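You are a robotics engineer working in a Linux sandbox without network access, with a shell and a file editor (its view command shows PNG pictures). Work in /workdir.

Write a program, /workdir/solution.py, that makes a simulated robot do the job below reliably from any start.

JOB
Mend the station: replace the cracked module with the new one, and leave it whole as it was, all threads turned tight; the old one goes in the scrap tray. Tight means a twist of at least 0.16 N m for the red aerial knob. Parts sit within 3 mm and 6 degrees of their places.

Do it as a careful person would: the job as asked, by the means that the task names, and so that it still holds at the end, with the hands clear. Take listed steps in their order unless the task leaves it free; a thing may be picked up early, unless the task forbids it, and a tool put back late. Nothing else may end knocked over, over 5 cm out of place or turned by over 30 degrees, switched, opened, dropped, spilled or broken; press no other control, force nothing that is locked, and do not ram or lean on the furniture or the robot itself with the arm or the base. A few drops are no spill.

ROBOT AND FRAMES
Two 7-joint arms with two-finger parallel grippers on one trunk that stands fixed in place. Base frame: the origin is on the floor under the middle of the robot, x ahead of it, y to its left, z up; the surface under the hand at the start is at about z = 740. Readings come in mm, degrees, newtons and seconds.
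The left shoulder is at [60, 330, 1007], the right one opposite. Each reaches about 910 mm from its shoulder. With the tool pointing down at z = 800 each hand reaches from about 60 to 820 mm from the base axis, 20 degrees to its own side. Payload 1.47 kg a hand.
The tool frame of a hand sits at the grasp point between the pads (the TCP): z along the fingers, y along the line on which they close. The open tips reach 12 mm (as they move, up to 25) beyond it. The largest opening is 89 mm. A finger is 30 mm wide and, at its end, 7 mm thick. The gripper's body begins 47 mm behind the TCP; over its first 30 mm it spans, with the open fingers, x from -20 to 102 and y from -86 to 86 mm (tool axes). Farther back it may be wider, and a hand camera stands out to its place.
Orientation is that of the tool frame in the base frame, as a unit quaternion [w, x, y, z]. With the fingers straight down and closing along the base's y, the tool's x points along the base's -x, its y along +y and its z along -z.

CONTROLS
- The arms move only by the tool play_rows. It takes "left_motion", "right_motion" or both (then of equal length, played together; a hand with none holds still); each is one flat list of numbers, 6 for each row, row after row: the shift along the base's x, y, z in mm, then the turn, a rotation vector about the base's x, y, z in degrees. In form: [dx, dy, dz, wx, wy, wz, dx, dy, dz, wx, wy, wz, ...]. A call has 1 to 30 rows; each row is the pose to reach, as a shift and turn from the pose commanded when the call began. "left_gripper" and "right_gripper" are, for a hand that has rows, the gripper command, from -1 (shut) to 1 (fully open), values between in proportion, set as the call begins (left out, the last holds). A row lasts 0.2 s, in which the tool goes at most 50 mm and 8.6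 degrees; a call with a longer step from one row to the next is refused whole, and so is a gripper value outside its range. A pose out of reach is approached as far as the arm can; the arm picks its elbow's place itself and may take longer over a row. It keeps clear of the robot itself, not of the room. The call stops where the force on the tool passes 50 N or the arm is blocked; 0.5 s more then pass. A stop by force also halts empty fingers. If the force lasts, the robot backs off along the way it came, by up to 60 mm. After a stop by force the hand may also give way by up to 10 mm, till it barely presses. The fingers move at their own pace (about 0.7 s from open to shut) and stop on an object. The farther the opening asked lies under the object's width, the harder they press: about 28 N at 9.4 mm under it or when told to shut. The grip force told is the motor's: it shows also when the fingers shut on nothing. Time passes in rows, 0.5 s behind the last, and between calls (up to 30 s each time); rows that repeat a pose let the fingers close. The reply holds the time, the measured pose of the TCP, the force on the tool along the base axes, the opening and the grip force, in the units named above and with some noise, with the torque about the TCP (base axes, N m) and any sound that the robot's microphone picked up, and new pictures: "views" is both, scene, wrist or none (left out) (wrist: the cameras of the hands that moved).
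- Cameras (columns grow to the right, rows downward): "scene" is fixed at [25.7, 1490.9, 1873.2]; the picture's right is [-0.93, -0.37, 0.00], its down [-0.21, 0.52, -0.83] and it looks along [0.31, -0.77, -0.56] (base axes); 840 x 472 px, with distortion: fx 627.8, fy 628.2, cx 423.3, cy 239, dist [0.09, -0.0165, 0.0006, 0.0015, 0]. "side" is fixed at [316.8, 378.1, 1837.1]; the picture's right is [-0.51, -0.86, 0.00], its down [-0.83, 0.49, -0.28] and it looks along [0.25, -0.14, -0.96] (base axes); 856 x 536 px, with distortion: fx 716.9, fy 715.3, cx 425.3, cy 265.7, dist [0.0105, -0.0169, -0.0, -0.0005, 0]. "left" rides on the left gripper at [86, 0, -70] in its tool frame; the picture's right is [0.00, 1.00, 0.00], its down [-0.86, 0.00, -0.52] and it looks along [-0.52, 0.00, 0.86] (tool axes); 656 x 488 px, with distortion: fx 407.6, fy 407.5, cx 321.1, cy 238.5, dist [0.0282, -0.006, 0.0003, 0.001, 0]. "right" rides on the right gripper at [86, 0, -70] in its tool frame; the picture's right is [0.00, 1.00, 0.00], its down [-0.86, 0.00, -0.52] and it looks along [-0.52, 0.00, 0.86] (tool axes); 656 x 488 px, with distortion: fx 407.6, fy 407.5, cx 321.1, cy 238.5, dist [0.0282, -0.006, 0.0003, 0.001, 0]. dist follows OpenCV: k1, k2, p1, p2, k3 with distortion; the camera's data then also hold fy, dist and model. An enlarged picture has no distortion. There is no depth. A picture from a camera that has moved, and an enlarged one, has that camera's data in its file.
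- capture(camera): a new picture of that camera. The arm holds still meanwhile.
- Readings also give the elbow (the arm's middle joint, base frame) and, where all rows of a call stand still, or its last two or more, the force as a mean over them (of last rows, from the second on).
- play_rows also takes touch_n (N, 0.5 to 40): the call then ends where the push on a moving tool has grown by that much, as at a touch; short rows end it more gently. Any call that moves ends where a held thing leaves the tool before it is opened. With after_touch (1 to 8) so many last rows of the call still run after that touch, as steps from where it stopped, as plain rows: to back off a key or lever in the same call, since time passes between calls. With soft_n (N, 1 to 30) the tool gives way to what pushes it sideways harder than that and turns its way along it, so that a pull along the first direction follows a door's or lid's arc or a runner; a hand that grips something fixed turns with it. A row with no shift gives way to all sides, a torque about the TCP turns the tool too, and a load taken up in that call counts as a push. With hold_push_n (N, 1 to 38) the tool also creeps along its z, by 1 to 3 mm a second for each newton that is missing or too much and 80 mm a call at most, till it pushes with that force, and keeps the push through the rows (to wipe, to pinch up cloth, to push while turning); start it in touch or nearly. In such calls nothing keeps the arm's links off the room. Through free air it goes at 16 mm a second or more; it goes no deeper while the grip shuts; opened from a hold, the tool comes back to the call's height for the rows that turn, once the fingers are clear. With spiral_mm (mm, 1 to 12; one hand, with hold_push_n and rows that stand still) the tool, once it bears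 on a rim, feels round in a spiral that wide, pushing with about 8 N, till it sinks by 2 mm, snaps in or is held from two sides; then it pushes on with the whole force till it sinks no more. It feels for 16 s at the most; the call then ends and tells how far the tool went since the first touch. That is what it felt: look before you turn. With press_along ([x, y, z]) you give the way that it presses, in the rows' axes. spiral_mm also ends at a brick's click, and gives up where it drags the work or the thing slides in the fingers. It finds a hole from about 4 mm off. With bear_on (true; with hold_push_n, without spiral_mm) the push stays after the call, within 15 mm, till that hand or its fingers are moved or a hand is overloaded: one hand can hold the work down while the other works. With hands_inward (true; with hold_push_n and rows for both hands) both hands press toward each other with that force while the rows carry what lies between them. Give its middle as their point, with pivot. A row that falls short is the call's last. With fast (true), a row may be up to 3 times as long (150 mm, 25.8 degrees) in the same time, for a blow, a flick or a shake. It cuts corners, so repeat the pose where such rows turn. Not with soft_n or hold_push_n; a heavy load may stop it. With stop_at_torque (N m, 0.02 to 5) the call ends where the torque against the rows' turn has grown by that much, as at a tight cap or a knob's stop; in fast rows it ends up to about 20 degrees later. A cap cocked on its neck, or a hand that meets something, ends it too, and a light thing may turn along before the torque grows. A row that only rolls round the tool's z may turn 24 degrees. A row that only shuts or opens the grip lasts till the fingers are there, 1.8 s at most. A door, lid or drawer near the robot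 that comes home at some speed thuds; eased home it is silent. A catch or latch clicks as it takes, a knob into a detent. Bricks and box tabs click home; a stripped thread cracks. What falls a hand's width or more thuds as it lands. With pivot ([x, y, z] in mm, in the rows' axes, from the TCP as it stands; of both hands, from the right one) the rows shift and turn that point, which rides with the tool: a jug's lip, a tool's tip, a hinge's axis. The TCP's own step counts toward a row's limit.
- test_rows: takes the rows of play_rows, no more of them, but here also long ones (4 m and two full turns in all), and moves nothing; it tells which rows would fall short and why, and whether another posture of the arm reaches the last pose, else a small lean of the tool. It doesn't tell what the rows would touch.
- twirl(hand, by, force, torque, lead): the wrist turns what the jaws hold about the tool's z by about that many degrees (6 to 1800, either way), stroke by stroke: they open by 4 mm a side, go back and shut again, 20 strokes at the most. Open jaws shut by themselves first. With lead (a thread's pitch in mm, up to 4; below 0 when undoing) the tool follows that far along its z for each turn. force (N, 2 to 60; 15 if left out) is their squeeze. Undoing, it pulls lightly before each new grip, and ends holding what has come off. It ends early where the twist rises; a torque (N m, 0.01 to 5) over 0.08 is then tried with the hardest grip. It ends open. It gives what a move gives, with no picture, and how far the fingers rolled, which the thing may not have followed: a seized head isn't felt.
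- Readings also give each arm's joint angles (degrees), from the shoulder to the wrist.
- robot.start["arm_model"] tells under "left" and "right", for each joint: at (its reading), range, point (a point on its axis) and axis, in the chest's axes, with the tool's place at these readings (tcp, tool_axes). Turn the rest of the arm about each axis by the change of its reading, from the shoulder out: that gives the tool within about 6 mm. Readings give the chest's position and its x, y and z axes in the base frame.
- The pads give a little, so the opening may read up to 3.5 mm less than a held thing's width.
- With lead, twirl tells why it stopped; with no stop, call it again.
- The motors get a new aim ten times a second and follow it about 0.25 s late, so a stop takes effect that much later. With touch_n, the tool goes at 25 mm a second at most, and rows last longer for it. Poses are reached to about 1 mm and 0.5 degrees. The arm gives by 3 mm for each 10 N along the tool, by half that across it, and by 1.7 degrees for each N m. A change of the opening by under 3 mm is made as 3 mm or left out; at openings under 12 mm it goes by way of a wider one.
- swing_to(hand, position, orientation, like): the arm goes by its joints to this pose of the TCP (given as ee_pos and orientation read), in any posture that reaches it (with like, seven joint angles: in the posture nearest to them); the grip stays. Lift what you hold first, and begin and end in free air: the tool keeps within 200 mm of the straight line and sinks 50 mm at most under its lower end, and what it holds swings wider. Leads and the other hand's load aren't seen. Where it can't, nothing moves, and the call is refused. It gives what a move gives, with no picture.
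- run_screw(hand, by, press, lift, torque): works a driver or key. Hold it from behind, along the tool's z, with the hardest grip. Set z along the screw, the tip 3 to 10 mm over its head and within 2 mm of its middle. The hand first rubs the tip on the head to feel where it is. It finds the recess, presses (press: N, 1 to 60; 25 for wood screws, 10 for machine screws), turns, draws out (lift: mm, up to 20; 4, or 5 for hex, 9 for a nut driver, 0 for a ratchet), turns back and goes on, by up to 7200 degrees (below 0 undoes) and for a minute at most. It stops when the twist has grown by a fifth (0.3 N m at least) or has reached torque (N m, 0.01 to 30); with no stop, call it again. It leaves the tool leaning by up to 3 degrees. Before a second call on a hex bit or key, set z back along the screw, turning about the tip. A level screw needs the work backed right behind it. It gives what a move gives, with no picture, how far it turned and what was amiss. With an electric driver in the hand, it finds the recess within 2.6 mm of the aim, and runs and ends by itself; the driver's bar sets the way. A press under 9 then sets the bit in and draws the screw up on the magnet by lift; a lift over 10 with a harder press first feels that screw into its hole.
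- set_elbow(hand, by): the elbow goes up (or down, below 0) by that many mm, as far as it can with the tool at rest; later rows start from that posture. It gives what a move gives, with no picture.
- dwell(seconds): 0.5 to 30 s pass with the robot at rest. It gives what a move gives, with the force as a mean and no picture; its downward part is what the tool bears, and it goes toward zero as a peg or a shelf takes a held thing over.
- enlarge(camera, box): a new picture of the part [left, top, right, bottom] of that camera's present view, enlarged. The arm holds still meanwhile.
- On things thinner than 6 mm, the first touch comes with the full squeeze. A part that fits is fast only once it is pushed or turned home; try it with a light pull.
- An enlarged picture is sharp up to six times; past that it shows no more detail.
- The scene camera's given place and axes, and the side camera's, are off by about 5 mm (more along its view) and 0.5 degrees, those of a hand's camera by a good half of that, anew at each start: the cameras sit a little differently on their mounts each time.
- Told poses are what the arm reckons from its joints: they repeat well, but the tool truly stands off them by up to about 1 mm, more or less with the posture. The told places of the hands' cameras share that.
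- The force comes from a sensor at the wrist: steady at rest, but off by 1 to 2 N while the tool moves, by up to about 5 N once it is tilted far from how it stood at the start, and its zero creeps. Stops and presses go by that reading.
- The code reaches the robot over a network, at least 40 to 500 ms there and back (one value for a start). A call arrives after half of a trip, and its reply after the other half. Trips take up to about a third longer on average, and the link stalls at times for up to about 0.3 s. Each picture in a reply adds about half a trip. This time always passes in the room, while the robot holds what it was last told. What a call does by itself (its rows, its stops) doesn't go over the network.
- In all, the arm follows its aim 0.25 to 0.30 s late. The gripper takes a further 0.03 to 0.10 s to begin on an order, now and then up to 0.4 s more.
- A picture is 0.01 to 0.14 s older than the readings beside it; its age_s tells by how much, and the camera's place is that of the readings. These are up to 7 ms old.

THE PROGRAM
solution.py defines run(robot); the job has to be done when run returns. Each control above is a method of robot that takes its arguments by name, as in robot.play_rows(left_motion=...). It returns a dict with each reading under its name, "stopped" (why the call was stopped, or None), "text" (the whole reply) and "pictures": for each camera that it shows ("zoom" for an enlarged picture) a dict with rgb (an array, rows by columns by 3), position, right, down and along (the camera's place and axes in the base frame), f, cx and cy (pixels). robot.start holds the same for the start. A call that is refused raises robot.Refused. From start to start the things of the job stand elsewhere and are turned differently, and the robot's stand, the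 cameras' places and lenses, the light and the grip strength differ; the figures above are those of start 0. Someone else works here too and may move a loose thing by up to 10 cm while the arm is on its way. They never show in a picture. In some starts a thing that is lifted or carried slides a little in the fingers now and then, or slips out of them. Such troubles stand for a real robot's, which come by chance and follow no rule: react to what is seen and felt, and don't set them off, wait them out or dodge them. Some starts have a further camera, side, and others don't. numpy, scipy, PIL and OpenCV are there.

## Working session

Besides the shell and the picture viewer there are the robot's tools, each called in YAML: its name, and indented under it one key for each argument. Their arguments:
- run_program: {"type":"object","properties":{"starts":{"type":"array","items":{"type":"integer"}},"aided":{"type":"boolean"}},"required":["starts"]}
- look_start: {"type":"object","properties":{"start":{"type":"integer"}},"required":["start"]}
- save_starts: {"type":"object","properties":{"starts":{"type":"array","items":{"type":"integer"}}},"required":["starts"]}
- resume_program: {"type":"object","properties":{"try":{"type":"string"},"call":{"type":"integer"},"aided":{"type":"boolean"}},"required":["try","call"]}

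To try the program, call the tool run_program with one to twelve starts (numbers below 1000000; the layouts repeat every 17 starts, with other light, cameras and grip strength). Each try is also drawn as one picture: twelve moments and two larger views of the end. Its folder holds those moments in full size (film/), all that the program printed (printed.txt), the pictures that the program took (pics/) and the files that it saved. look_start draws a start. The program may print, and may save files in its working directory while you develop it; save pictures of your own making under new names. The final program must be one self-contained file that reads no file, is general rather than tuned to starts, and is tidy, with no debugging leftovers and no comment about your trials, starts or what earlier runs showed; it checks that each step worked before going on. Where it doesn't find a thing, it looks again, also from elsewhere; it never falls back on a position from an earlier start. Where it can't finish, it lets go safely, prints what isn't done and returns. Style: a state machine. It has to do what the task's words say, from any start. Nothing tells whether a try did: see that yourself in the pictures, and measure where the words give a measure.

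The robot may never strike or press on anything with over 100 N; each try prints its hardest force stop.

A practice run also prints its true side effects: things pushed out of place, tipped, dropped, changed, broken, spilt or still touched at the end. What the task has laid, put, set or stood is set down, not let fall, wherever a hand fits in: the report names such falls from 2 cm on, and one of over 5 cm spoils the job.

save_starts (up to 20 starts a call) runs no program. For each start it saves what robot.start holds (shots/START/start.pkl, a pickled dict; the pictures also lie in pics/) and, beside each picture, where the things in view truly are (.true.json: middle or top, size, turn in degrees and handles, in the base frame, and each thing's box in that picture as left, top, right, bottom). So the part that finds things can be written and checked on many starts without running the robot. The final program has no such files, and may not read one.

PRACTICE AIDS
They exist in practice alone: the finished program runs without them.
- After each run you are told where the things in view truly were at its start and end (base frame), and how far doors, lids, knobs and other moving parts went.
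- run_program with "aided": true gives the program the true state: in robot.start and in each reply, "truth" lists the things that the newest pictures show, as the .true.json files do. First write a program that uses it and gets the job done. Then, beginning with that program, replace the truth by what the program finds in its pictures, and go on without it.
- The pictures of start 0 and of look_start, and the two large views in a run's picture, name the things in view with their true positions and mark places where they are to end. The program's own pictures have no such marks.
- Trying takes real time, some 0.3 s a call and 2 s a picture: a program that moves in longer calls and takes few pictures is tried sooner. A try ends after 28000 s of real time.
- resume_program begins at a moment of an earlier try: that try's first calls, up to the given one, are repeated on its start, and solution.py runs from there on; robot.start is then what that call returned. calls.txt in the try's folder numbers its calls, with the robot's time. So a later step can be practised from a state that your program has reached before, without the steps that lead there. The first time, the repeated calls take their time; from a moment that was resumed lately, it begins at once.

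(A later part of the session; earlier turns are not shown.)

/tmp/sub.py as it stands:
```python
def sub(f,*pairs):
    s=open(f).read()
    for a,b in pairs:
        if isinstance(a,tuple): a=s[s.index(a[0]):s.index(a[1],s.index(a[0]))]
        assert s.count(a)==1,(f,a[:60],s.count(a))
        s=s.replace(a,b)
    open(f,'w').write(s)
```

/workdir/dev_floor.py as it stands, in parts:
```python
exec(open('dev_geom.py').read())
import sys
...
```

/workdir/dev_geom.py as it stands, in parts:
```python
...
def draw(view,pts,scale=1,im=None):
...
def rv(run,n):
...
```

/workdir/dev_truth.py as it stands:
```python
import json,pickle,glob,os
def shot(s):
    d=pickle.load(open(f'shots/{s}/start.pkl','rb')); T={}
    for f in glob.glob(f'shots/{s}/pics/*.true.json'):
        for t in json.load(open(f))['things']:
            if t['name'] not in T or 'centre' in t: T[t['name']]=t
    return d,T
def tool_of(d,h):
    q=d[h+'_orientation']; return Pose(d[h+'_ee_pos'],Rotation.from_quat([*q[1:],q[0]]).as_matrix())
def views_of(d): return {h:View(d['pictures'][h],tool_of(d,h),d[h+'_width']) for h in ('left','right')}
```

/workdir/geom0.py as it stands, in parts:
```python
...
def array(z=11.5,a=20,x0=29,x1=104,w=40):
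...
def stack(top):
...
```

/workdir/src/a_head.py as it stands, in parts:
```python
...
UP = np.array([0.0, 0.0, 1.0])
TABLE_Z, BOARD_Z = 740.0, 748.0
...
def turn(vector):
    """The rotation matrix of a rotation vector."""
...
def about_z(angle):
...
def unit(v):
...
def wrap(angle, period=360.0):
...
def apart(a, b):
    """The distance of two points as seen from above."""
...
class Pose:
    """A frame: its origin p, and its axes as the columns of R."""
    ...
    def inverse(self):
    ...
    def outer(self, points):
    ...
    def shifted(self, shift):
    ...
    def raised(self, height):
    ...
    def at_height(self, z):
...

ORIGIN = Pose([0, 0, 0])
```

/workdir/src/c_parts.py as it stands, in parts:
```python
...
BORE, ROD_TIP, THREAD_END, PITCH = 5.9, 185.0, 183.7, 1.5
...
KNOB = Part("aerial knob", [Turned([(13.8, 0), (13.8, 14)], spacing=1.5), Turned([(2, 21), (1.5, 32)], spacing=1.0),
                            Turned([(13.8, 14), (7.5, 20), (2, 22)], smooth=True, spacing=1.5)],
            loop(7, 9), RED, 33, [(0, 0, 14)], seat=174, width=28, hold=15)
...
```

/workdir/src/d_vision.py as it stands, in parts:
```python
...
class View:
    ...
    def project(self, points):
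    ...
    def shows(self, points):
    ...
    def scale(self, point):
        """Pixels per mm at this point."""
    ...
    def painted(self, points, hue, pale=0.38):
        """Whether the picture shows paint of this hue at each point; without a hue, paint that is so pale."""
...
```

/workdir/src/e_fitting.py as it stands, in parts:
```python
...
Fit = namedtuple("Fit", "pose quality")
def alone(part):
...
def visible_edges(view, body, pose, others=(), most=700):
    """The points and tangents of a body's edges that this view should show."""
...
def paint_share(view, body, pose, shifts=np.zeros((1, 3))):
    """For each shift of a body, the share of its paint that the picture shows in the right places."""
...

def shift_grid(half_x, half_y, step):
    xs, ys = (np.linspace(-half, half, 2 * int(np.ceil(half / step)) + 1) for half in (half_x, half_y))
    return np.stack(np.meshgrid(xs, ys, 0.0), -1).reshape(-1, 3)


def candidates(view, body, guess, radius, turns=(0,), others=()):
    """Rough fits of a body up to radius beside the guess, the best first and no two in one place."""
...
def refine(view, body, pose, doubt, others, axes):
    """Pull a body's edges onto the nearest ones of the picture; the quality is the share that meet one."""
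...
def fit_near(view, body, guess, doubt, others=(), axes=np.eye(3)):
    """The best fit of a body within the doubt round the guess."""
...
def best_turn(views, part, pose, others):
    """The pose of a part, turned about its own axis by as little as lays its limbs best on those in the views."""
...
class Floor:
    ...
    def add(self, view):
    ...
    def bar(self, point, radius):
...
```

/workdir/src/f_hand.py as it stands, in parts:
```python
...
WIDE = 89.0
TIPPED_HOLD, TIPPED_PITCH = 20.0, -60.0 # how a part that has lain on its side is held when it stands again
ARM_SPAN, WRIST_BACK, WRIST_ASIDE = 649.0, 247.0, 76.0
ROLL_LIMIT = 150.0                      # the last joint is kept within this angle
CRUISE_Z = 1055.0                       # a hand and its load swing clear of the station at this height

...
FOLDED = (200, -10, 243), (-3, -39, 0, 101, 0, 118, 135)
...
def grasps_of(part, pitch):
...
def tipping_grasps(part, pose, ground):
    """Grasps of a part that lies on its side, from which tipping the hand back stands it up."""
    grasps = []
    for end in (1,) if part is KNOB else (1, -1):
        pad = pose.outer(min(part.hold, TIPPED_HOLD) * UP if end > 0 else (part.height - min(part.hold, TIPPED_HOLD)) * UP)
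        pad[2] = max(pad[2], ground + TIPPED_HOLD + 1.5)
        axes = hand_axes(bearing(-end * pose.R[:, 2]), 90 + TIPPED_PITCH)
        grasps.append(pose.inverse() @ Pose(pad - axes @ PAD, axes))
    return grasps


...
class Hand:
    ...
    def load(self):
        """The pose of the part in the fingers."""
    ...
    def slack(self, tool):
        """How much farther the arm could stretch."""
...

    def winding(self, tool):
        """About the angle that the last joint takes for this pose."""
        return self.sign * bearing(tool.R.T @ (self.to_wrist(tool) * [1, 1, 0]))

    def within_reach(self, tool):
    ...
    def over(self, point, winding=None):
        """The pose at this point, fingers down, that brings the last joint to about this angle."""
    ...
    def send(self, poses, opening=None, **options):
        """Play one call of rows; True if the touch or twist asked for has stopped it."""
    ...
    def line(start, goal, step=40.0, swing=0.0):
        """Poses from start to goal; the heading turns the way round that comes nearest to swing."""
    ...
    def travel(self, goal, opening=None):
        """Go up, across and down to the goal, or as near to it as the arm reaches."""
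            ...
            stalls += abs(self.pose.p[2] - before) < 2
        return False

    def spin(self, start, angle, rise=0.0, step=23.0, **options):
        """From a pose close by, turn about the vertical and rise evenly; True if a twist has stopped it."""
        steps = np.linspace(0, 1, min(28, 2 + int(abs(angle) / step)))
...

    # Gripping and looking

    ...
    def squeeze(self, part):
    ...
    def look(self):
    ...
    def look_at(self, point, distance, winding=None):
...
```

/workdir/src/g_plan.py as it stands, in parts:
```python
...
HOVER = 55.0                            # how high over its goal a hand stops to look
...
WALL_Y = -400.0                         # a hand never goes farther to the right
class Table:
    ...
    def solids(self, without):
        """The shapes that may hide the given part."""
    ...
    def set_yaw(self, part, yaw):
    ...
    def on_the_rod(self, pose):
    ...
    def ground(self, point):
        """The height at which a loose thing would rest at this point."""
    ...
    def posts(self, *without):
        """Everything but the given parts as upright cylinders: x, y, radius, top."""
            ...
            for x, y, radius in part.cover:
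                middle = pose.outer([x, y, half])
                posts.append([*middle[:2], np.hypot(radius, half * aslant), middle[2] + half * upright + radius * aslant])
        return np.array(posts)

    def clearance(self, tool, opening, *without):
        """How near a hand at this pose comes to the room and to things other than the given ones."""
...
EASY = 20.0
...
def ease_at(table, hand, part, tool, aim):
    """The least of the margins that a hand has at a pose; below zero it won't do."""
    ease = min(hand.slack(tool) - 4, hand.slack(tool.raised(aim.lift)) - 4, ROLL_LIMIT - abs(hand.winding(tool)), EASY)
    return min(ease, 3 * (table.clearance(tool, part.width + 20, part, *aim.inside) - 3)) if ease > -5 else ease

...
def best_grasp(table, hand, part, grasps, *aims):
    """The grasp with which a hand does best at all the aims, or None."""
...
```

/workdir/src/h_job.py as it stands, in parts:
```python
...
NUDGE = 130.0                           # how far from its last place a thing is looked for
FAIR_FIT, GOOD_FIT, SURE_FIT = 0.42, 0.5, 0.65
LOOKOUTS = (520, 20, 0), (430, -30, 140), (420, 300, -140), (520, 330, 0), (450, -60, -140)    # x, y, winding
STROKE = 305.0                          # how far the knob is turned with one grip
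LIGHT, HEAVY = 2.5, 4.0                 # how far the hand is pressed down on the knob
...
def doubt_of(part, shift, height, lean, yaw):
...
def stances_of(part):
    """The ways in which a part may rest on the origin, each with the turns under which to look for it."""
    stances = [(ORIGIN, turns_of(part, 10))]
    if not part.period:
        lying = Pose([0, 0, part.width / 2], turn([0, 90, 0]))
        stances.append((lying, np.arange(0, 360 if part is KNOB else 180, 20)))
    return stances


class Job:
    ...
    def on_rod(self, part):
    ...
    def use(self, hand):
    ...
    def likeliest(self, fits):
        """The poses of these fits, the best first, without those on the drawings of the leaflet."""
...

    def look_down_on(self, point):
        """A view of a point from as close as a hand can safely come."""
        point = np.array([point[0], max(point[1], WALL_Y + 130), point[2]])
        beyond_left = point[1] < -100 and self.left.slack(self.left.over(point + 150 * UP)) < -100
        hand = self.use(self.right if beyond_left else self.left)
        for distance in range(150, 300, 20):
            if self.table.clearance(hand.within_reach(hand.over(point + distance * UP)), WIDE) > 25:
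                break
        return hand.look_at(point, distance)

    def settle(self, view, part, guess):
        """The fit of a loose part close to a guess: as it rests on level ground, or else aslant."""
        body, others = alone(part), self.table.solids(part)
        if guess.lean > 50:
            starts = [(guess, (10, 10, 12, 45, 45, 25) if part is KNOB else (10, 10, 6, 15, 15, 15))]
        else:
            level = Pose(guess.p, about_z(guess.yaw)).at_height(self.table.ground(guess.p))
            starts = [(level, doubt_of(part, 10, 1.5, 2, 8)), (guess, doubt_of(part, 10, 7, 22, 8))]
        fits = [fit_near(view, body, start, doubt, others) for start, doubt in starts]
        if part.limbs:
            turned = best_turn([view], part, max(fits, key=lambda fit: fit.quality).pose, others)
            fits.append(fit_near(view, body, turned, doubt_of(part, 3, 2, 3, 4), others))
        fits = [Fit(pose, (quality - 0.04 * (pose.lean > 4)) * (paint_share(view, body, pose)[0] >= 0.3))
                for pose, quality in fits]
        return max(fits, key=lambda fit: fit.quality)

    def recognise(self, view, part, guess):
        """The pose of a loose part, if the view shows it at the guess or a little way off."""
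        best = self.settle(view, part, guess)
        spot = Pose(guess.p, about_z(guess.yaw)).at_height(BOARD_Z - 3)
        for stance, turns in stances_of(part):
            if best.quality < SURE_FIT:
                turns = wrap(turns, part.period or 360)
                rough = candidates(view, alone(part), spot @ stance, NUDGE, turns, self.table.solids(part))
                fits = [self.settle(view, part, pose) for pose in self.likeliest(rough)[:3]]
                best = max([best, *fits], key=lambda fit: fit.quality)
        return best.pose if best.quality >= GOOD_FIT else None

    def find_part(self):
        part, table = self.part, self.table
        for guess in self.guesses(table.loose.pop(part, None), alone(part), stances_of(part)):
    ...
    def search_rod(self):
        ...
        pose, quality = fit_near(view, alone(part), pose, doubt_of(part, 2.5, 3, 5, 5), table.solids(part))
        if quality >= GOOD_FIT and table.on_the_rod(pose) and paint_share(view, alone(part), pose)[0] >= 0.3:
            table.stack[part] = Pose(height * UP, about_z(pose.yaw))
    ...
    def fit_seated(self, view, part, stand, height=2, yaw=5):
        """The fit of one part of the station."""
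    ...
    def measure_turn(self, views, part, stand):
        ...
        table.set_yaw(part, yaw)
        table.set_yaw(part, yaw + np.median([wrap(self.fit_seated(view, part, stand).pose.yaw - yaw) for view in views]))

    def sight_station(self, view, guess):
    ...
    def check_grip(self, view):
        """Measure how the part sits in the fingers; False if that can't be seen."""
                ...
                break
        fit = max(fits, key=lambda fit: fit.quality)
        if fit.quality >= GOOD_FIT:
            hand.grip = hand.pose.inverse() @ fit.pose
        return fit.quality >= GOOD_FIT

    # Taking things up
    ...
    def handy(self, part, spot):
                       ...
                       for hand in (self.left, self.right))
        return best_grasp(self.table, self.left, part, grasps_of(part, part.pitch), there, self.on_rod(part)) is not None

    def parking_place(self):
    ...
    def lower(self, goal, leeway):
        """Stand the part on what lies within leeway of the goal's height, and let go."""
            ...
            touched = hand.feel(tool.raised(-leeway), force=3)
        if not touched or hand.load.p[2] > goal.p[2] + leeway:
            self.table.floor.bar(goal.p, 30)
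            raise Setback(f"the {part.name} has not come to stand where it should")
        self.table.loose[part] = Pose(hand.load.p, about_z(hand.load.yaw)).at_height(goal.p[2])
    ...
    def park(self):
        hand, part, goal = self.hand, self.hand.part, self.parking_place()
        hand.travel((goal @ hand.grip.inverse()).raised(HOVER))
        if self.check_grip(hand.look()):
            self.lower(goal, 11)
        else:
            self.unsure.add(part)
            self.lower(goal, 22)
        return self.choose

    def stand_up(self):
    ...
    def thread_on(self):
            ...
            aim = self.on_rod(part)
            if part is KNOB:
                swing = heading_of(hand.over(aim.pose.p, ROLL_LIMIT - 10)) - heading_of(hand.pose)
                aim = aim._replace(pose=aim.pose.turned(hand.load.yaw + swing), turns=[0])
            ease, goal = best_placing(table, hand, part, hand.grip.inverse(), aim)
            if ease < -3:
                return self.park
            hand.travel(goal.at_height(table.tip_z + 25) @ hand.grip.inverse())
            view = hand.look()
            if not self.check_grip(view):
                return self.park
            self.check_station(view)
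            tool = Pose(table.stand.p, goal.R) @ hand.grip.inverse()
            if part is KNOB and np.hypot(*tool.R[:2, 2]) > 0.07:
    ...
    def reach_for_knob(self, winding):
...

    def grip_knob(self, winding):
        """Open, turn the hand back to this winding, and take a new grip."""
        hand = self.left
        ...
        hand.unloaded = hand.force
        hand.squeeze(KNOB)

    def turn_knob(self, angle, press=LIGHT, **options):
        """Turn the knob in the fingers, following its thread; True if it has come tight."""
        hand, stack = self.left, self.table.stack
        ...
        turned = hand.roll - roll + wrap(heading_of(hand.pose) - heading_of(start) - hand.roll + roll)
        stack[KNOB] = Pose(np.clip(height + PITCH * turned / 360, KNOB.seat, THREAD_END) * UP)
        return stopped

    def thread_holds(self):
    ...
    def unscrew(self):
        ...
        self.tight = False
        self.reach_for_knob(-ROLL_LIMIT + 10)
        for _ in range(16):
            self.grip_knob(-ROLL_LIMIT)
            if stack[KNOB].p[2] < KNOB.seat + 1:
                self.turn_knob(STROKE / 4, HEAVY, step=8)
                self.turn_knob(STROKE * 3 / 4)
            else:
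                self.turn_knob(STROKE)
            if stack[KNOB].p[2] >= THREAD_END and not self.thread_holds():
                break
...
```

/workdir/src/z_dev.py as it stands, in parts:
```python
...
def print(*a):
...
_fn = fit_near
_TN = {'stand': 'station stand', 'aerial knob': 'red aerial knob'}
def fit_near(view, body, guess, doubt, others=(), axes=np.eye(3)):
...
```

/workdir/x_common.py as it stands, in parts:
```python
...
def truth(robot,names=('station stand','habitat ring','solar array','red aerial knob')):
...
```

View /workdir/runs/029_start4/film.png

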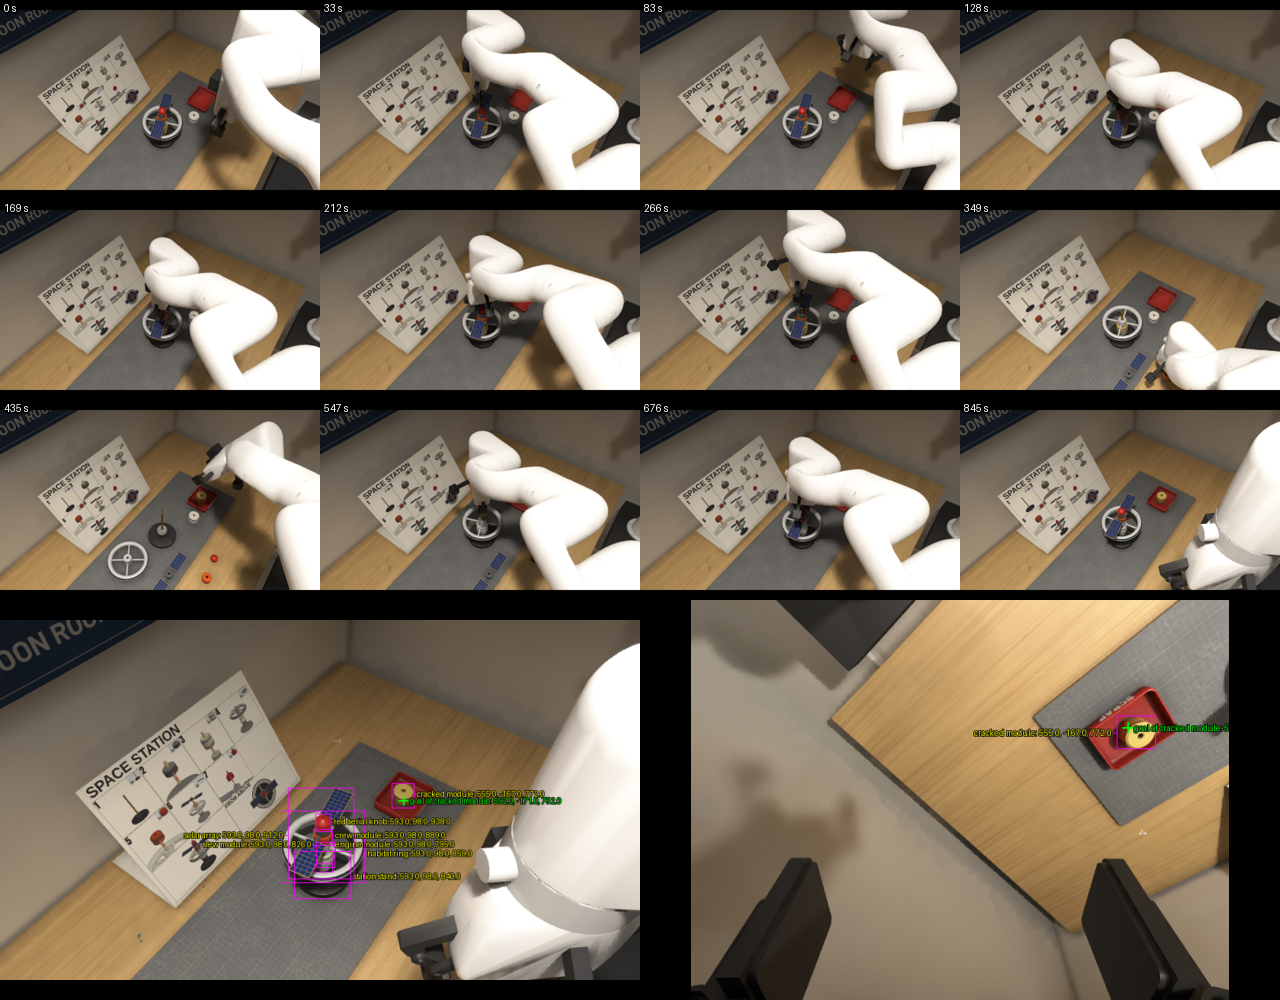

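```bash
cd /workdir && grep -n "> 0.07" solution.py src/*.py; sed 's/  */ /g' runs/028_start11/log.txt | sed -n 59,100p | cut -c1-150 | sed 's/J\[[^]]*\]//'; sed 's/  */ /g' runs/029_start4/log.txt | awk '/== fetch_for_rod aerial/,/== thread_on aerial/' | cut -c1-150
```

```text
solution.py:1493:            if part is KNOB and np.hypot(*tool.R[:2, 2]) > 0.07:
src/h_job.py:479:            if part is KNOB and np.hypot(*tool.R[:2, 2]) > 0.07:
== unscrew aerial knob t=68 call 30
 #31 l4 @462.5 -134.4 1055.1 e 0.1 0.0 0.1 h-94  s35 w88.8 P -0.2 -0.3 0.4 T-0.01 
 #32 swing l @[ 611 132 1055] m0.4  w88.8 
 #33 l2 @612.1 132.3 1004.5 e 0.2 0.3 0.5 h20  s83 w88.8 P -0.9 0.3 0.6 T0.0 
 view 10 (call 34) 
 fit v10 stand7 q0.63 p0.7 @612.2 132.1 748.0 y0.0 l0.0 mv 0.3 0.1 0.0 r 0.0 0.0 0.0 | T 2.2 1.1 0.5 y125.0 l0
 #35 l1 @612.0 132.0 996.8 e 0.1 -0.0 -0.2 h20  s87 w48.4 P 0.6 -0.2 0.0 T0.01 
 #36 l10 touch3 @612.0 131.9 948.8 e 0.1 -0.1 -0.2 h20  s105 w48.4 P 0.7 0.0 -0.2 T0.0 
 #37 l4 @612.1 131.8 949.1 e 0.2 -0.2 0.1 h6  s105 w40.4 P 0.6 -0.2 -0.1 T0.0 
 #38 l2 @612.0 131.4 949.2 e 0.1 -0.6 0.2 h6  s105 w27.6 P 0.9 -1.9 -0.2 T0.02 
 #39 l13 @611.0 132.5 949.7 e -0.9 0.5 4.4 h82  s105 w27.2 P -4.5 1.4 6.6 T-0.02 
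 #40 l13 @611.7 129.9 950.2 e -0.2 -2.1 2.4 h-50  s105 w27.2 P 0.3 -3.4 2.2 T-0.02 
 #41 l16 @611.4 131.7 950.9 e -0.5 -0.3 0.6 h17  s105 w39.2 P -0.1 0.2 0.0 T0.0 
 #42 l2 @611.7 131.4 950.9 e -0.2 -0.6 0.6 h18  s105 w27.6 P 1.1 -1.5 0.0 T-0.01 
 #43 l17 @611.7 129.8 951.7 e -0.2 -2.2 2.7 h-37  s104 w27.6 P 0.6 -3.5 3.7 T-0.03 
 #44 l17 @611.6 132.9 951.7 e -0.3 0.9 0.2 h17  s105 w39.6 P -0.2 0.0 0.7 T-0.01 
 #45 l2 @612.4 131.0 951.5 e 0.5 -1.0 -0.0 h17  s104 w26.8 P 2.5 -1.8 -0.6 T-0.01 
 #46 l17 @612.0 129.5 952.8 e 0.1 -2.5 2.5 h-38  s104 w26.8 P -0.4 -2.7 3.0 T0.0 
 #47 l17 @612.0 131.7 953.5 e 0.1 -0.3 0.7 h17  s104 w40.4 P 0.7 -0.4 -0.5 T0.01 
 #48 l2 @612.3 131.1 953.5 e 0.4 -0.9 0.7 h17  s104 w27.6 P 0.8 -2.1 0.3 T0.03 
 #49 l17 @612.2 129.1 954.5 e 0.3 -2.9 2.9 h-38  s103 w27.2 P -0.5 -3.0 2.7 T-0.02 
 #50 l17 @611.2 131.9 953.2 e -0.7 -0.1 -0.9 h16  s103 w39.2 P -0.5 -0.1 -0.4 T0.0 
 #51 l2 @612.2 130.8 954.7 e 0.3 -1.2 0.6 h17  s103 w27.6 P 2.4 -1.6 0.1 T-0.01 
 #52 l17 @612.4 128.9 955.8 e 0.5 -3.1 3.0 h-39  s103 w27.6 P 0.4 -3.3 3.3 T-0.02 
 #53 l17 @612.2 131.6 955.3 e 0.3 -0.4 -0.0 h17  s103 w39.6 P 0.4 0.3 0.2 T0.0 
 #54 l2 @612.5 130.6 955.7 e 0.6 -1.4 0.4 h17  s102 w28.0 P 1.5 -2.5 -0.1 T0.0 
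 #55 l17 @612.3 128.9 956.9 e 0.4 -3.1 2.8 h-38  s102 w28.0 P 1.6 -4.0 3.4 T-0.02 
 #56 l17 @611.7 131.7 957.3 e -0.2 -0.3 0.7 h16  s103 w40.0 P -0.1 -0.2 -0.2 T0.0 
 #57 l2 @611.9 130.2 957.5 e -0.0 -1.8 0.9 h16  s103 w28.0 P 1.6 -2.6 0.7 T0.0 
 #58 l17 @612.4 129.0 958.6 e 0.5 -3.0 3.2 h-39  s101 w28.0 P 0.7 -3.6 3.3 T-0.02 
 #59 l17 @612.0 132.6 957.8 e 0.1 0.6 -0.1 h17  s101 w40.0 P 0.4 0.1 0.1 T-0.01 
 #60 l2 @612.4 130.4 958.6 e 0.5 -1.6 0.7 h16  s101 w27.6 P 1.3 -2.5 0.0 T0.0 
 #61 l17 @612.2 129.1 959.0 e 0.3 -2.9 2.8 h-39  s103 w27.6 P 1.5 -3.4 3.1 T-0.01 
 #62 l3 @612.1 129.1 959.2 e 0.2 -2.9 0.2 h-39  s102 w27.6 P 1.4 -2.8 0.3 T0.0 
 #63 l3 @612.0 129.4 960.1 e 0.1 -2.6 0.3 h-39  s101 w27.6 P 1.4 -2.9 -0.1 T0.0 
 #64 l3 @611.9 130.0 961.6 e -0.0 -2.0 1.0 h-39  s101 w27.6 P 0.9 -3.1 1.0 T0.0 
 #65 l3 @611.5 130.7 962.1 e -0.4 -1.3 0.7 h-39  s102 w27.6 P 0.4 -2.9 0.3 T0.0 
 #66 l3 @612.0 132.3 962.5 e 0.1 0.3 0.3 h-39  s100 w27.6 P -0.4 0.0 0.6 T0.0 
 #67 l3 @612.0 132.0 963.2 e 0.1 -0.0 0.2 h-39  s101 w27.6 P -0.6 -0.2 0.1 T0.0 
 #68 l3 @611.7 131.9 964.4 e -0.2 -0.1 0.6 h-39  s100 w27.6 P -0.7 -0.4 -0.1 T0.01 
 #69 l3 touch4.0 @611.4 132.4 971.8 e -0.5 0.4 -0.2 h-39  s98 w27.6 P -0.5 -0.5 -0.7 T0.0 
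== park aerial knob t=184 call 69
== fetch_for_rod aerial knob t=605 call 248
 #249 l2 @591.6 95.1 1054.7 e -0.7 0.0 -0.3 h-83 J[24, 22, -1, 73, 0, 84, 120] s62 w88.5 P 0.1 0.0 -0.7 T-0.01 
 #250 swing l @[ 365 55 1055] m0.5 J[39, -13, 2, 116, 0, 77, 122] w88.5 
 #251 l6 @365.0 55.7 821.7 e -0.3 0.3 -0.3 h-99 J[37, 3, 4, 140, 0, 36, 122] s309 w88.5 P 0.1 -0.1 0.3 T-0.03 
 view 41 (call 252) 
 fit v41 aerial1 q0.66 p1.0 @365.2 56.4 741.1 y20.7 l1.6 mv -0.1 0.9 1.1 r 1.6 0.1 -0.0 | T 0.2 1.9 1.6 y112.7 l0
 fit v41 aerial1 q0.64 p1.0 @365.1 56.2 741.0 y20.7 l0.8 mv -0.2 0.8 1.0 r 0.8 0.2 0.0 | T 0.2 2.0 1.5 y112.7 l0
 #253 l1 @365.9 55.0 816.8 e 0.7 -0.6 0.7 h-99 J[37, 4, 4, 139, -2, 37, 124] s305 w48.4 P -0.1 -0.1 -0.3 T-0.01 
 #254 l10 touch3 @365.8 55.5 768.5 e 0.6 -0.1 0.4 h-99 J[37, 11, 4, 140, -3, 28, 125] s310 w48.4 P 0.0 0.0 -0.4 T-0.01 
 view 42 (call 255) 
 fit v42 aerial1 q0.62 p1.0 @365.4 55.1 738.7 y20.7 l2.8 mv 0.2 -1.3 -1.3 r 2.7 -0.6 -0.0 | T 0.2 0.3 -0.8 y112.7 l0
 fit v42 aerial1 q0.63 p1.0 @365.4 55.1 738.5 y20.7 l3.3 mv 0.2 -1.3 -2.6 r 1.6 -0.7 0.0 | T 0.2 0.2 -1.0 y112.7 l0
 fit v42 aerial1 q0.62 p1.0 @365.3 55.3 738.9 y20.7 l2.6 mv -1.3 -7.7 -1.1 r 2.6 -0.5 0.0 | T 0.2 0.5 -0.6 y112.7 l0
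 fit v42 aerial1 q0.64 p1.0 @365.9 59.2 741.9 y20.7 l2.7 mv -0.7 -3.9 -3.1 r -2.6 0.2 0.0 | T 1.0 5.9 2.4 y112.7 l0
 fit v42 aerial1 q0.50 p1.0 @367.4 68.3 749.3 y-74.6 l79.5 mv -2.0 -11.7 -9.7 r -11.2 -3.1 -0.0 | T -0.3 -1.6 -3.6 y17.4 l0
 fit v42 aerial1 q0.52 p1.0 @363.6 46.9 753.1 y42.2 l84.4 mv -0.9 -4.8 -5.9 r 4.8 -5.1 -1.1 | T 1.5 9.0 -1.3 y134.2 l0
 #256 l2 touch3 @366.4 60.2 767.9 e 0.4 -0.2 -0.2 h-99 J[37, 11, 4, 141, -3, 28, 125] s313 w48.4 P 0.1 -0.1 -0.3 T-0.01 
 #257 l2 @366.3 60.1 767.9 e 0.3 -0.3 -0.2 h-99 J[37, 11, 4, 141, -3, 28, 125] s313 w27.7 P -0.1 0.1 -0.2 T-0.01 
 #258 l4 @366.0 60.2 824.0 e -0.0 -0.2 0.9 h-99 J[37, 2, 4, 139, -2, 38, 124] s305 w27.7 P -0.1 0.1 -0.5 T-0.01 
== thread_on aerial knob t=631 call 258
```

```bash
cd /workdir && cat > /tmp/k1.py <<'E'
exec(open('dev_geom.py').read())
import re
items=[]
for d in sorted(glob.glob('runs/02[89]_*')):
    log=open(d+'/log.txt').read()
    for n in sorted(set(int(x) for x in re.findall(r'fit v(\d+) aerial1',log))):
        items.append((d[5:],n))
pickle.dump(items,open('/tmp/knobviews.pkl','wb'))
print(len(items))
tiles=[]
for run,n in [('029_start4',42),('029_start4',41),('029_start4',43),('029_start7',46),('029_start7',47),('028_start1',42),('028_start3',42),('029_start6',41)]:
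    if (run,n) not in items: n=[b for a,b in items if a==run][2]
    v=rv(run,n); t=v.truth['red aerial knob']
    pose=Pose(np.array(t['centre'])-16*UP)
    f=refine(v,alone(KNOB),pose,np.array([1.5,1.5,1,0,0,0.]),[],np.eye(3))
    p,_=visible_edges(v,alone(KNOB),f.pose)
    c=v.project(pose.outer(14*UP)); s=3; r=55 if v.scale(pose.p)<2.5 else 80
    im=draw(v,p,s); raw=draw(v,np.zeros((0,3)),s)
    cut=lambda im: cv2.resize(cv2.getRectSubPix(im,(2*r*s,2*r*s),tuple(c*s)),(320,320))
    g=lambda im:(255*(im/255.)**0.6).astype('u1')
    tiles.append(np.hstack([g(cut(raw)),g(cut(im))])); print(run,n,round(f.quality,2),f.pose.p-pose.p,t.get('size'))
cv2.imwrite('/tmp/m1.png',np.vstack([np.hstack(tiles[i:i+2]) for i in range(0,8,2)]))
E
python3 /tmp/k1.py
```

```text
130
029_start4 42 0.53 [0.26 1.16 0.04] [28.0, 28.0, 33.0]
029_start4 41 0.6 [-0.05  1.29 -0.17] [28.0, 28.0, 33.0]
029_start4 43 0.53 [ 0.01  0.06 -0.02] [28.0, 28.0, 33.0]
029_start7 46 0.55 [ 0.46  1.65 -0.08] [28.0, 28.0, 33.0]
029_start7 47 0.6 [0.86 1.16 0.07] [28.0, 28.0, 33.0]
028_start1 40 0.57 [-1.25  0.29 -0.36] [28.0, 28.0, 33.0]
028_start3 42 0.68 [ 0.68 -0.34  0.32] [28.0, 28.0, 33.0]
029_start6 44 0.57 [-0.38  0.16 -0.03] [28.0, 28.0, 33.0]
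```

View /tmp/m1.png

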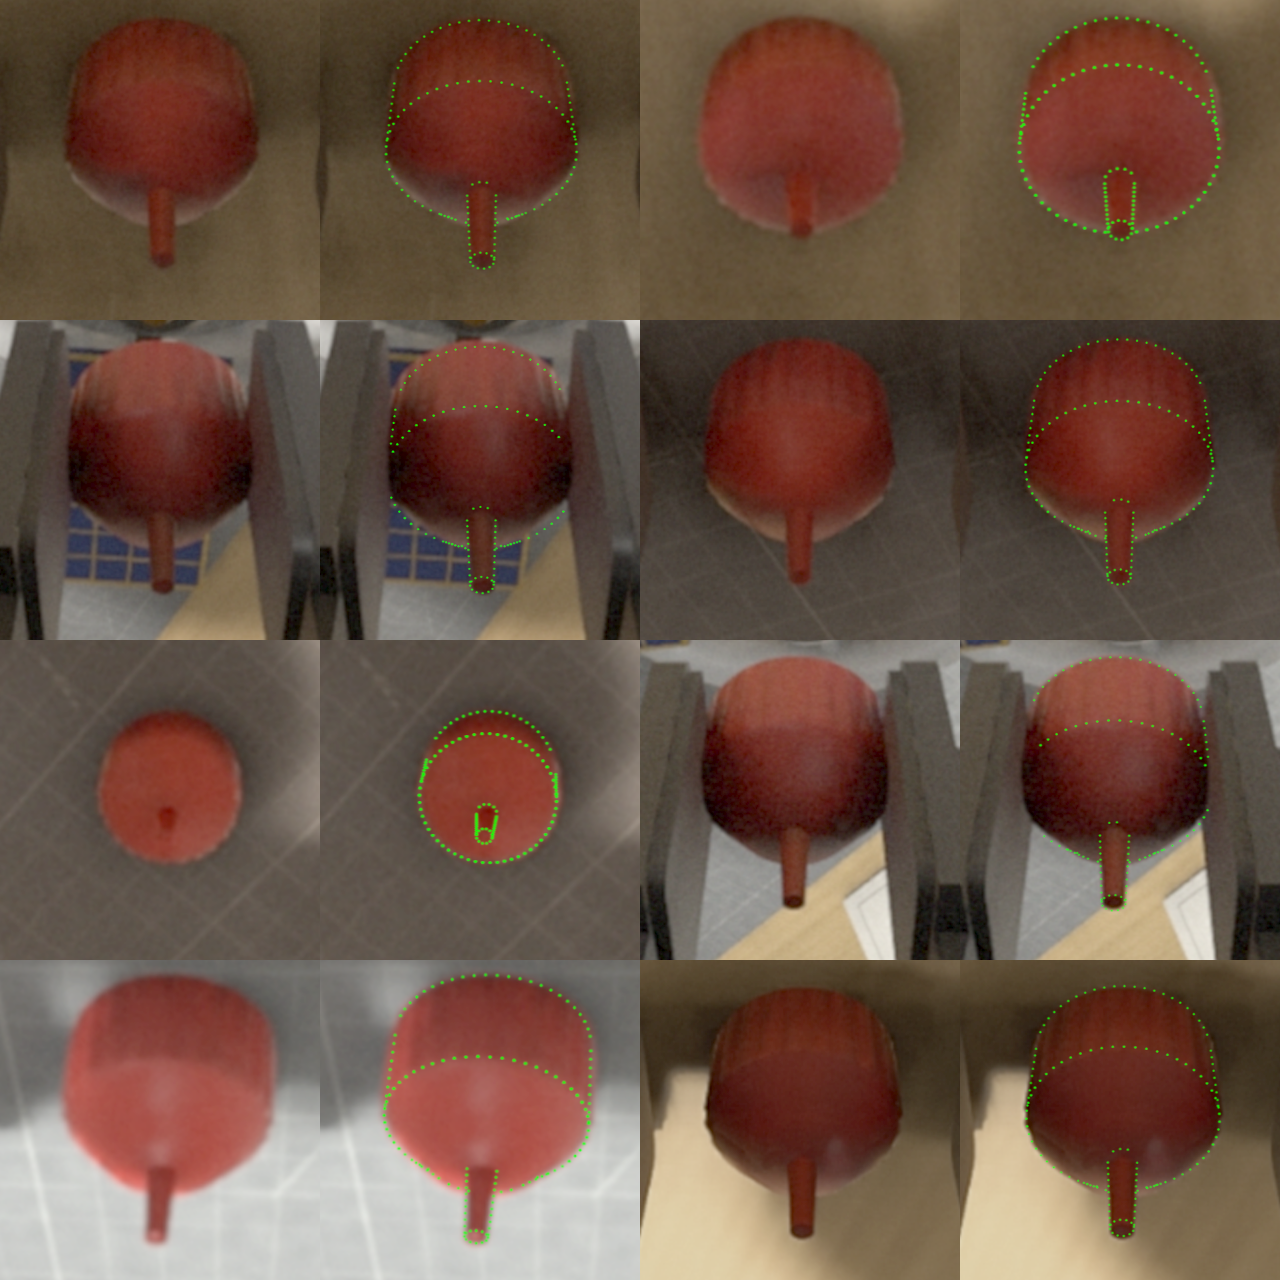

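```bash
cd /workdir && for d in runs/028_* runs/029_*; do sed 's/  */ /g' $d/log.txt | awk '/^== /{f=($2=="thread_on"||$2=="park")&&$3=="aerial"; s=$2} f&&/fit v.* aerial1/{printf "%s %s %s %s mv %s %s %s T %s %s %s %s; ", substr(s,1,1),$2,$4,$10,$12,$13,$14,$21,$22,$23,$25} END{print ""}'; done
```

```text
p v11 q0.68 l2.2 mv -1.8 -0.8 3.0 T -1.4 -1.5 -0.6 l0; t v40 q0.65 l1.6 mv -1.9 -1.3 0.4 T -0.6 -0.5 -1.0 l0; t v40 q0.65 l1.6 mv -1.9 -1.3 0.4 T -0.6 -0.5 -1.0 l0; 
p v11 q0.72 l1.8 mv -0.7 -0.2 2.2 T -0.4 -1.3 0.2 l0; t v40 q0.70 l0.3 mv -1.7 -0.7 -1.7 T 0.6 -1.5 -0.1 l2; 
p v11 q0.70 l1.8 mv 1.9 1.5 3.4 T 2.6 -0.2 -0.8 l0; t v41 q0.64 l2.9 mv -0.4 1.3 -1.7 T 1.7 0.7 -0.5 l2; t v41 q0.64 l2.7 mv -0.4 1.3 -1.7 T 1.7 0.7 -0.5 l2; p v48 q0.72 l3.7 mv 0.8 1.3 4.6 T 2.1 -0.7 -2.3 l0; t v56 q0.65 l1.2 mv -1.7 1.1 1.2 T 1.7 -0.1 -1.2 l1; 
p v11 q0.70 l1.7 mv 0.2 1.2 2.7 T 1.2 0.1 -0.5 l0; t v38 q0.69 l1.1 mv 0.5 0.9 0.4 T 0.7 0.4 -0.4 l0; 
p v11 q0.70 l1.8 mv -2.0 -0.4 2.3 T -1.2 -1.4 -0.3 l0; t v38 q0.68 l1.1 mv -1.5 -1.0 0.1 T -1.5 -1.6 -0.4 l1; p v39 q0.77 l3.1 mv 0.3 -0.3 -0.7 T -1.4 -2.7 -0.7 l0; t v41 q0.64 l1.1 mv 0.2 -1.8 1.9 T -1.2 -1.2 -0.6 l1; t v41 q0.64 l1.1 mv 0.2 -1.8 1.9 T -1.2 -1.2 -0.6 l1; 
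p v11 q0.77 l2.4 mv 0.7 -0.6 2.2 T 0.4 -0.6 -1.0 l0; t v40 q0.70 l1.4 mv -1.6 -1.8 -1.8 T -1.6 -0.7 -0.5 l2; 
p v11 q0.74 l2.2 mv -1.6 -0.5 3.1 T -0.6 -2.4 -0.4 l0; t v39 q0.69 l1.5 mv -2.8 -0.4 -0.1 T -0.2 -2.4 -0.6 l0; 
p v11 q0.66 l2.0 mv -1.2 0.9 2.2 T -0.6 1.1 -0.7 l0; t v40 q0.66 l1.6 mv 0.1 -1.0 1.6 T -1.0 -0.4 -0.8 l1; 
p v13 q0.74 l1.5 mv 1.0 1.3 2.3 T -1.1 -0.6 0.2 l0; t v40 q0.73 l1.2 mv 0.6 -1.5 -0.5 T -1.2 -0.9 -0.0 l1; 
p v11 q0.78 l2.1 mv 1.2 -0.1 1.1 T 0.0 -0.6 -0.4 l0; t v39 q0.62 l2.5 mv 1.1 0.2 2.0 T 1.0 -1.1 -1.1 l1; t v39 q0.63 l2.3 mv 1.2 0.3 1.8 T 0.9 -0.9 -1.0 l1; p v40 q0.74 l2.6 mv 0.9 -0.5 -0.1 T -0.3 -0.9 -0.5 l0; t v44 q0.69 l2.7 mv -1.7 0.3 2.9 T 0.2 -0.5 -0.1 l0; 
p v11 q0.65 l2.7 mv 1.7 0.4 3.6 T 1.2 0.5 -1.0 l0; p v11 q0.65 l2.6 mv 1.7 0.3 3.6 T 1.2 0.5 -1.0 l0; t v52 q0.68 l1.8 mv -0.4 1.0 0.9 T 1.1 0.5 -0.6 l0; 
p v11 q0.74 l1.4 mv 0.5 0.9 1.5 T 0.6 0.1 0.3 l0; t v39 q0.67 l2.2 mv -1.3 0.9 -0.7 T 1.1 0.0 -0.5 l1; 
p v11 q0.78 l1.6 mv 1.3 0.4 1.9 T -0.4 1.2 0.2 l0; t v43 q0.70 l2.0 mv 1.0 0.4 -1.0 T -0.3 1.7 -0.3 l3; 
p v11 q0.69 l2.0 mv 0.2 -0.1 2.4 T 1.9 0.9 -0.6 l0; t v46 q0.72 l1.5 mv -2.0 1.1 -1.0 T 1.8 -0.4 -0.7 l3; 
p v11 q0.72 l1.7 mv 1.2 0.8 2.6 T 0.2 0.7 -0.7 l0; t v43 q0.64 l1.8 mv 2.2 0.6 -1.0 T 0.2 0.6 -0.5 l3; t v43 q0.64 l1.8 mv 2.2 0.6 -1.0 T 0.2 0.6 -0.5 l3; 
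p v11 q0.72 l2.8 mv 1.3 0.8 3.8 T 1.4 -0.2 -1.0 l0; t v45 q0.66 l0.5 mv -2.7 1.2 2.3 T 1.7 0.3 -0.6 l2; 
p v11 q0.67 l1.1 mv 0.5 0.3 2.7 T 0.5 0.2 -0.2 l0; t v43 q0.67 l1.4 mv 0.1 0.6 -0.5 T 0.9 -0.3 -0.6 l3; 
p v11 q0.67 l1.7 mv 1.9 -0.4 3.0 T 0.0 0.6 -0.7 l0; t v44 q0.81 l1.0 mv 2.1 0.6 -0.1 T 0.7 0.1 -1.6 l2; 
p v11 q0.70 l3.0 mv 1.9 -0.3 3.0 T 0.2 0.4 -1.0 l0; 
p v11 q0.70 l1.1 mv 0.2 0.8 2.3 T 0.7 0.9 0.0 l0; t v43 q0.72 l6.0 mv -3.9 0.2 2.8 T -0.0 -0.2 -0.6 l3; 
p v11 q0.70 l1.6 mv -0.2 0.6 2.3 T 0.4 -1.0 0.3 l0; 
p v11 q0.73 l1.6 mv 1.4 -0.3 1.6 T -0.1 0.2 -0.1 l0; t v45 q0.74 l0.2 mv 3.0 0.3 0.4 T -0.8 0.5 -0.8 l2; 
p v11 q0.70 l3.1 mv 0.6 0.3 4.4 T 1.6 0.4 -1.4 l0; 
p v11 q0.69 l1.5 mv 1.1 0.9 1.7 T 1.3 0.4 -0.4 l0; t v45 q0.65 l0.4 mv 0.3 0.8 -0.7 T 0.9 0.6 -0.4 l2; t v45 q0.65 l0.5 mv 0.4 0.9 -0.8 T 0.9 0.6 -0.4 l2; 
```

```bash
cd /workdir && cp -r src /tmp/src_029 && cat > /tmp/e30.py <<'E'
exec(open('/tmp/sub.py').read())
sub('src/a_head.py', ("ORIGIN = Pose([0, 0, 0])\n\n\n\n","ORIGIN = Pose([0, 0, 0])\n\n\n"))
sub('src/f_hand.py',
 ('''TIPPED_HOLD, TIPPED_PITCH = 20.0, -60.0 # how a part that has lain on its side is held when it stands again
''','''TIPPED_HOLD, TIPPED_PITCH = 20.0, -60   # how a part that has lain on its side is held when it stands again
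'''),
 ('''CRUISE_Z = 1055.0 ''','''GIVE = 0.15                             # how far the tool yields sideways, for each newton
CRUISE_Z = 1055.0 '''),
 ('''    grasps = []
    for end in (1,) if part is KNOB else (1, -1):
        pad = pose.outer(min(part.hold, TIPPED_HOLD) * UP if end > 0 else (part.height - min(part.hold, TIPPED_HOLD)) * UP)
''','''    grasps, hold = [], min(part.hold, TIPPED_HOLD)
    for end in (1,) if part is KNOB else (1, -1):
        pad = pose.outer((hold if end > 0 else part.height - hold) * UP)
'''),
 ('''    def winding(self, tool):''','''    def berth(self, tool):
        """How much nearer the hand could come to the other one, which is folded away."""
        other = (self.shoulder + FOLDED[0]) * [1, -1, 1]
        return min(apart(point, other) for point in (tool.p, tool.p - WRIST_BACK * tool.R[:, 2])) - 265

    def winding(self, tool):'''),
 (('''        """From a pose close by, turn about''','''    # Gripping and looking'''),
 '''        """From a pose close by, turn about the upright axis of the load and rise; True if a twist has stopped it."""
        axis = Pose(self.load.p if self.part else start.p)
        poses = [axis.turned(angle * t).raised(rise * t) @ axis.inverse() @ start
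                 for t in np.linspace(0, 1, min(28, 2 + int(abs(angle) / step)))]
        return self.send([self.aim, start, *poses], **options)

'''))
sub('src/g_plan.py',
 ('''                middle = pose.outer([x, y, half])
                posts.append([*middle[:2], np.hypot(radius, half * aslant), middle[2] + half * upright + radius * aslant])
''','''                x, y, z = pose.outer([x, y, half])
                posts.append([x, y, np.hypot(radius, half * aslant), z + half * upright + radius * aslant])
'''),
 ('''    ease = min(hand.slack(tool) - 4, hand.slack(tool.raised(aim.lift)) - 4, ROLL_LIMIT - abs(hand.winding(tool)), EASY)
''','''    reach = min(hand.slack(tool), hand.slack(tool.raised(aim.lift))) - 4
    ease = min(reach, hand.berth(tool), ROLL_LIMIT - abs(hand.winding(tool)), EASY)
'''))
sub('src/e_fitting.py',
 ('''def shift_grid(''','''def wears_its_paint(view, part, pose):
    """Whether a part has its colour as far as the view shows it.  One with limbs is known by its shape."""
    points = pose.outer(part.core)
    return bool(part.limbs) or view.painted(points, part.hue).sum() >= max(0.3 * view.shows(points).sum(), 1)


def shift_grid('''))
sub('src/h_job.py',
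 ('''LOOKOUTS = (520, 20, 0), (430, -30, 140), (420, 300, -140), (520, 330, 0), (450, -60, -140)    # x, y, winding
''','''LOOKOUTS = (520, 20, 0), (430, -30, 140), (420, 300, -140), (520, 330, 0), (450, -60, -140)  # x, y, winding
'''),
 ('''    if not part.period:
        lying = Pose([0, 0, part.width / 2], turn([0, 90, 0]))
        stances.append((lying, np.arange(0, 360 if part is KNOB else 180, 20)))
    return stances
''','''    if part is KNOB:
        stances.append((Pose([0, 0, 16.5], turn([0, 107, 0])), np.arange(0, 360, 20)))
    elif not part.period:
        stances.append((Pose([0, 0, part.width / 2], turn([0, 90, 0])), np.arange(0, 180, 20)))
    return stances


def merit(fit, expected):
    """The quality of a fit, with a bonus for what is likely: that the part is as it was, and that it stands."""
    unchanged = apart(fit.pose.p, expected.p) < 3.5 and abs(fit.pose.lean - expected.lean) < 10
    return fit.quality + (fit.quality >= GOOD_FIT) * (0.1 * unchanged + 0.05 * (fit.pose.lean < 50))
'''),
 (('''    def look_down_on''','''    def find_part'''),
 '''    def look_down_on(self, point):
        """A view of a point from as close as a hand can safely come; after each setback from another side."""
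        point = np.array([point[0], max(point[1], WALL_Y + 130), point[2]])
        above = self.left.over(point + 150 * UP)
        beyond_left = point[1] < -100 and (self.left.slack(above) < -100 or self.left.berth(above) < 0)
        hand = self.use(self.right if beyond_left else self.left)
        winding = (None, 45, None, -45)[self.setbacks % 4]
        for distance in range(150, 300, 20):
            if self.table.clearance(hand.within_reach(hand.over(point + distance * UP, winding)), WIDE) > 25:
                break
        return hand.look_at(point, distance, winding)

    def settle(self, view, part, guess):
        """Fits of a loose part close to a guess: as it rests on level ground, and aslant."""
        body, others = alone(part), self.table.solids(part)
        if guess.lean > 50:
            starts = [(guess, (10, 10, 7, 18, 18, 20))]
        else:
            level = Pose(guess.p, about_z(guess.yaw)).at_height(self.table.ground(guess.p))
            starts = [(level, doubt_of(part, 10, 1.5, 0.3, 8)), (guess, doubt_of(part, 10, 7, 22, 8))]
        fits = [fit_near(view, body, start, doubt, others) for start, doubt in starts]
        if part.limbs:
            turned = best_turn([view], part, max(fits, key=lambda fit: fit.quality).pose, others)
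            fits.append(fit_near(view, body, turned, doubt_of(part, 3, 2, 3, 4), others))
        return [Fit(pose, quality - 0.05 * (0.8 < pose.lean < 50)) for pose, quality in fits
                if pose.lean < 135 and wears_its_paint(view, part, pose)]

    def recognise(self, view, part, guess):
        """The pose of a loose part, if the view shows it at the guess or a little way off."""
        fits = [Fit(guess, 0.0), *self.settle(view, part, guess)]
        spot = Pose(guess.p, about_z(guess.yaw)).at_height(BOARD_Z - 3)
        for stance, turns in stances_of(part):
            if max(merit(fit, guess) for fit in fits) < SURE_FIT + 0.05:
                turns = wrap(turns, part.period or 360)
                rough = candidates(view, alone(part), spot @ stance, NUDGE, turns, self.table.solids(part))
                fits += [fit for pose in self.likeliest(rough)[:3] for fit in self.settle(view, part, pose)]
        best = max(fits, key=lambda fit: merit(fit, guess))
        return best.pose if best.quality >= GOOD_FIT else None

'''),
 ("table.on_the_rod(pose) and paint_share(view, alone(part), pose)[0] >= 0.3:","table.on_the_rod(pose) and wears_its_paint(view, part, pose):"),
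 ('''        table.set_yaw(part, yaw + np.median([wrap(self.fit_seated(view, part, stand).pose.yaw - yaw) for view in views]))
''','''        misses = [wrap(self.fit_seated(view, part, stand).pose.yaw - yaw) for view in views]
        table.set_yaw(part, yaw + np.median(misses))
'''),
 ('''        fit = max(fits, key=lambda fit: fit.quality)
        if fit.quality >= GOOD_FIT:
            hand.grip = hand.pose.inverse() @ fit.pose
        return fit.quality >= GOOD_FIT
''','''        pose, quality = max(fits, key=lambda fit: fit.quality)
        if hand.part is KNOB and pose.lean < 4.5:       # it is too small to show so slight a lean
            pose = Pose(pose.outer(KNOB.hold * UP) - KNOB.hold * UP, hand.load.R)
        if quality >= GOOD_FIT:
            hand.grip = hand.pose.inverse() @ pose
        return quality >= GOOD_FIT
'''),
 ('''        return best_grasp(self.table, self.left, part, grasps_of(part, part.pitch), there, self.on_rod(part)) is not None
''','''        return bool(best_grasp(self.table, self.left, part, grasps_of(part, part.pitch), there, self.on_rod(part)))
'''),
 ('''        if not touched or hand.load.p[2] > goal.p[2] + leeway:
            self.table.floor.bar(goal.p, 30)
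''','''        if not touched or hand.load.p[2] > goal.p[2] + leeway:
'''),
 ('''        hand, part, goal = self.hand, self.hand.part, self.parking_place()
        hand.travel((goal @ hand.grip.inverse()).raised(HOVER))
        if self.check_grip(hand.look()):
            self.lower(goal, 11)
        else:
            self.unsure.add(part)
            self.lower(goal, 22)
        return self.choose
''','''        hand, goal = self.hand, self.parking_place()
        try:
            hand.travel((goal @ hand.grip.inverse()).raised(HOVER))
            if self.check_grip(hand.look()):
                self.lower(goal, 11)
            else:
                self.unsure.add(hand.part)
                self.lower(goal, 22)
        except Setback:
            self.table.floor.bar(goal.p, 30)
            raise
        return self.choose
'''),
 ('''    def grip_knob(self, winding):''','''    def feel_for_rod(self):
        """The knob lies midway between the fingers, which tells where the rod is along their line."""
        hand, table = self.left, self.table
        across = unit(hand.pose.R[:, 1] * [1, 1, 0])
        table.stand = table.stand.shifted(across * ((hand.pose.p + GIVE * hand.push - table.stand.p) @ across))

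    def grip_knob(self, winding):'''),
 ('''        hand.squeeze(KNOB)

''','''        hand.squeeze(KNOB)
        self.feel_for_rod()

'''),
 ('''        stack[KNOB] = Pose(np.clip(height + PITCH * turned / 360, KNOB.seat, THREAD_END) * UP)
''','''        stack[KNOB] = Pose(np.clip(height + PITCH * turned / 360, KNOB.seat, THREAD_END) * UP)
        self.feel_for_rod()
'''),
 ('''        self.reach_for_knob(-ROLL_LIMIT + 10)
        for _ in range(16):
            self.grip_knob(-ROLL_LIMIT)
            if stack[KNOB].p[2] < KNOB.seat + 1:
                self.turn_knob(STROKE / 4, HEAVY, step=8)
                self.turn_knob(STROKE * 3 / 4)
            else:
                self.turn_knob(STROKE)
''','''        self.reach_for_knob(-ROLL_LIMIT + 90)
        self.grip_knob(-ROLL_LIMIT + 90)
        self.grip_knob(-ROLL_LIMIT)
        self.turn_knob(90, HEAVY, step=8)
        for _ in range(16):
            self.grip_knob(-ROLL_LIMIT)
            self.turn_knob(STROKE)
'''),
 ('''        """Open, turn the hand back to this winding, and take a new grip."""''','''        """Open, turn the hand to this winding, and take a new grip."""'''),
)
E
python3 /tmp/e30.py; grep -n -A3 "^ORIGIN" src/a_head.py | cat -A | tail -4; tail -c 50 src/a_head.py | cat -A; head -c 100 src/b_shapes.py | cat -A; ./build.sh dev; awk 'length>120{print FILENAME": "FNR}' src/[a-y]*.py
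```

```text
99:ORIGIN = Pose([0, 0, 0])$
100-$
101-$
f.R[2, 2], -1, 1))))$
$
$
ORIGIN = Pose([0, 0, 0])$
$
$
# ----------------------------------------------------------------------------- shapes$
# A shape giv1798 solution.py
```

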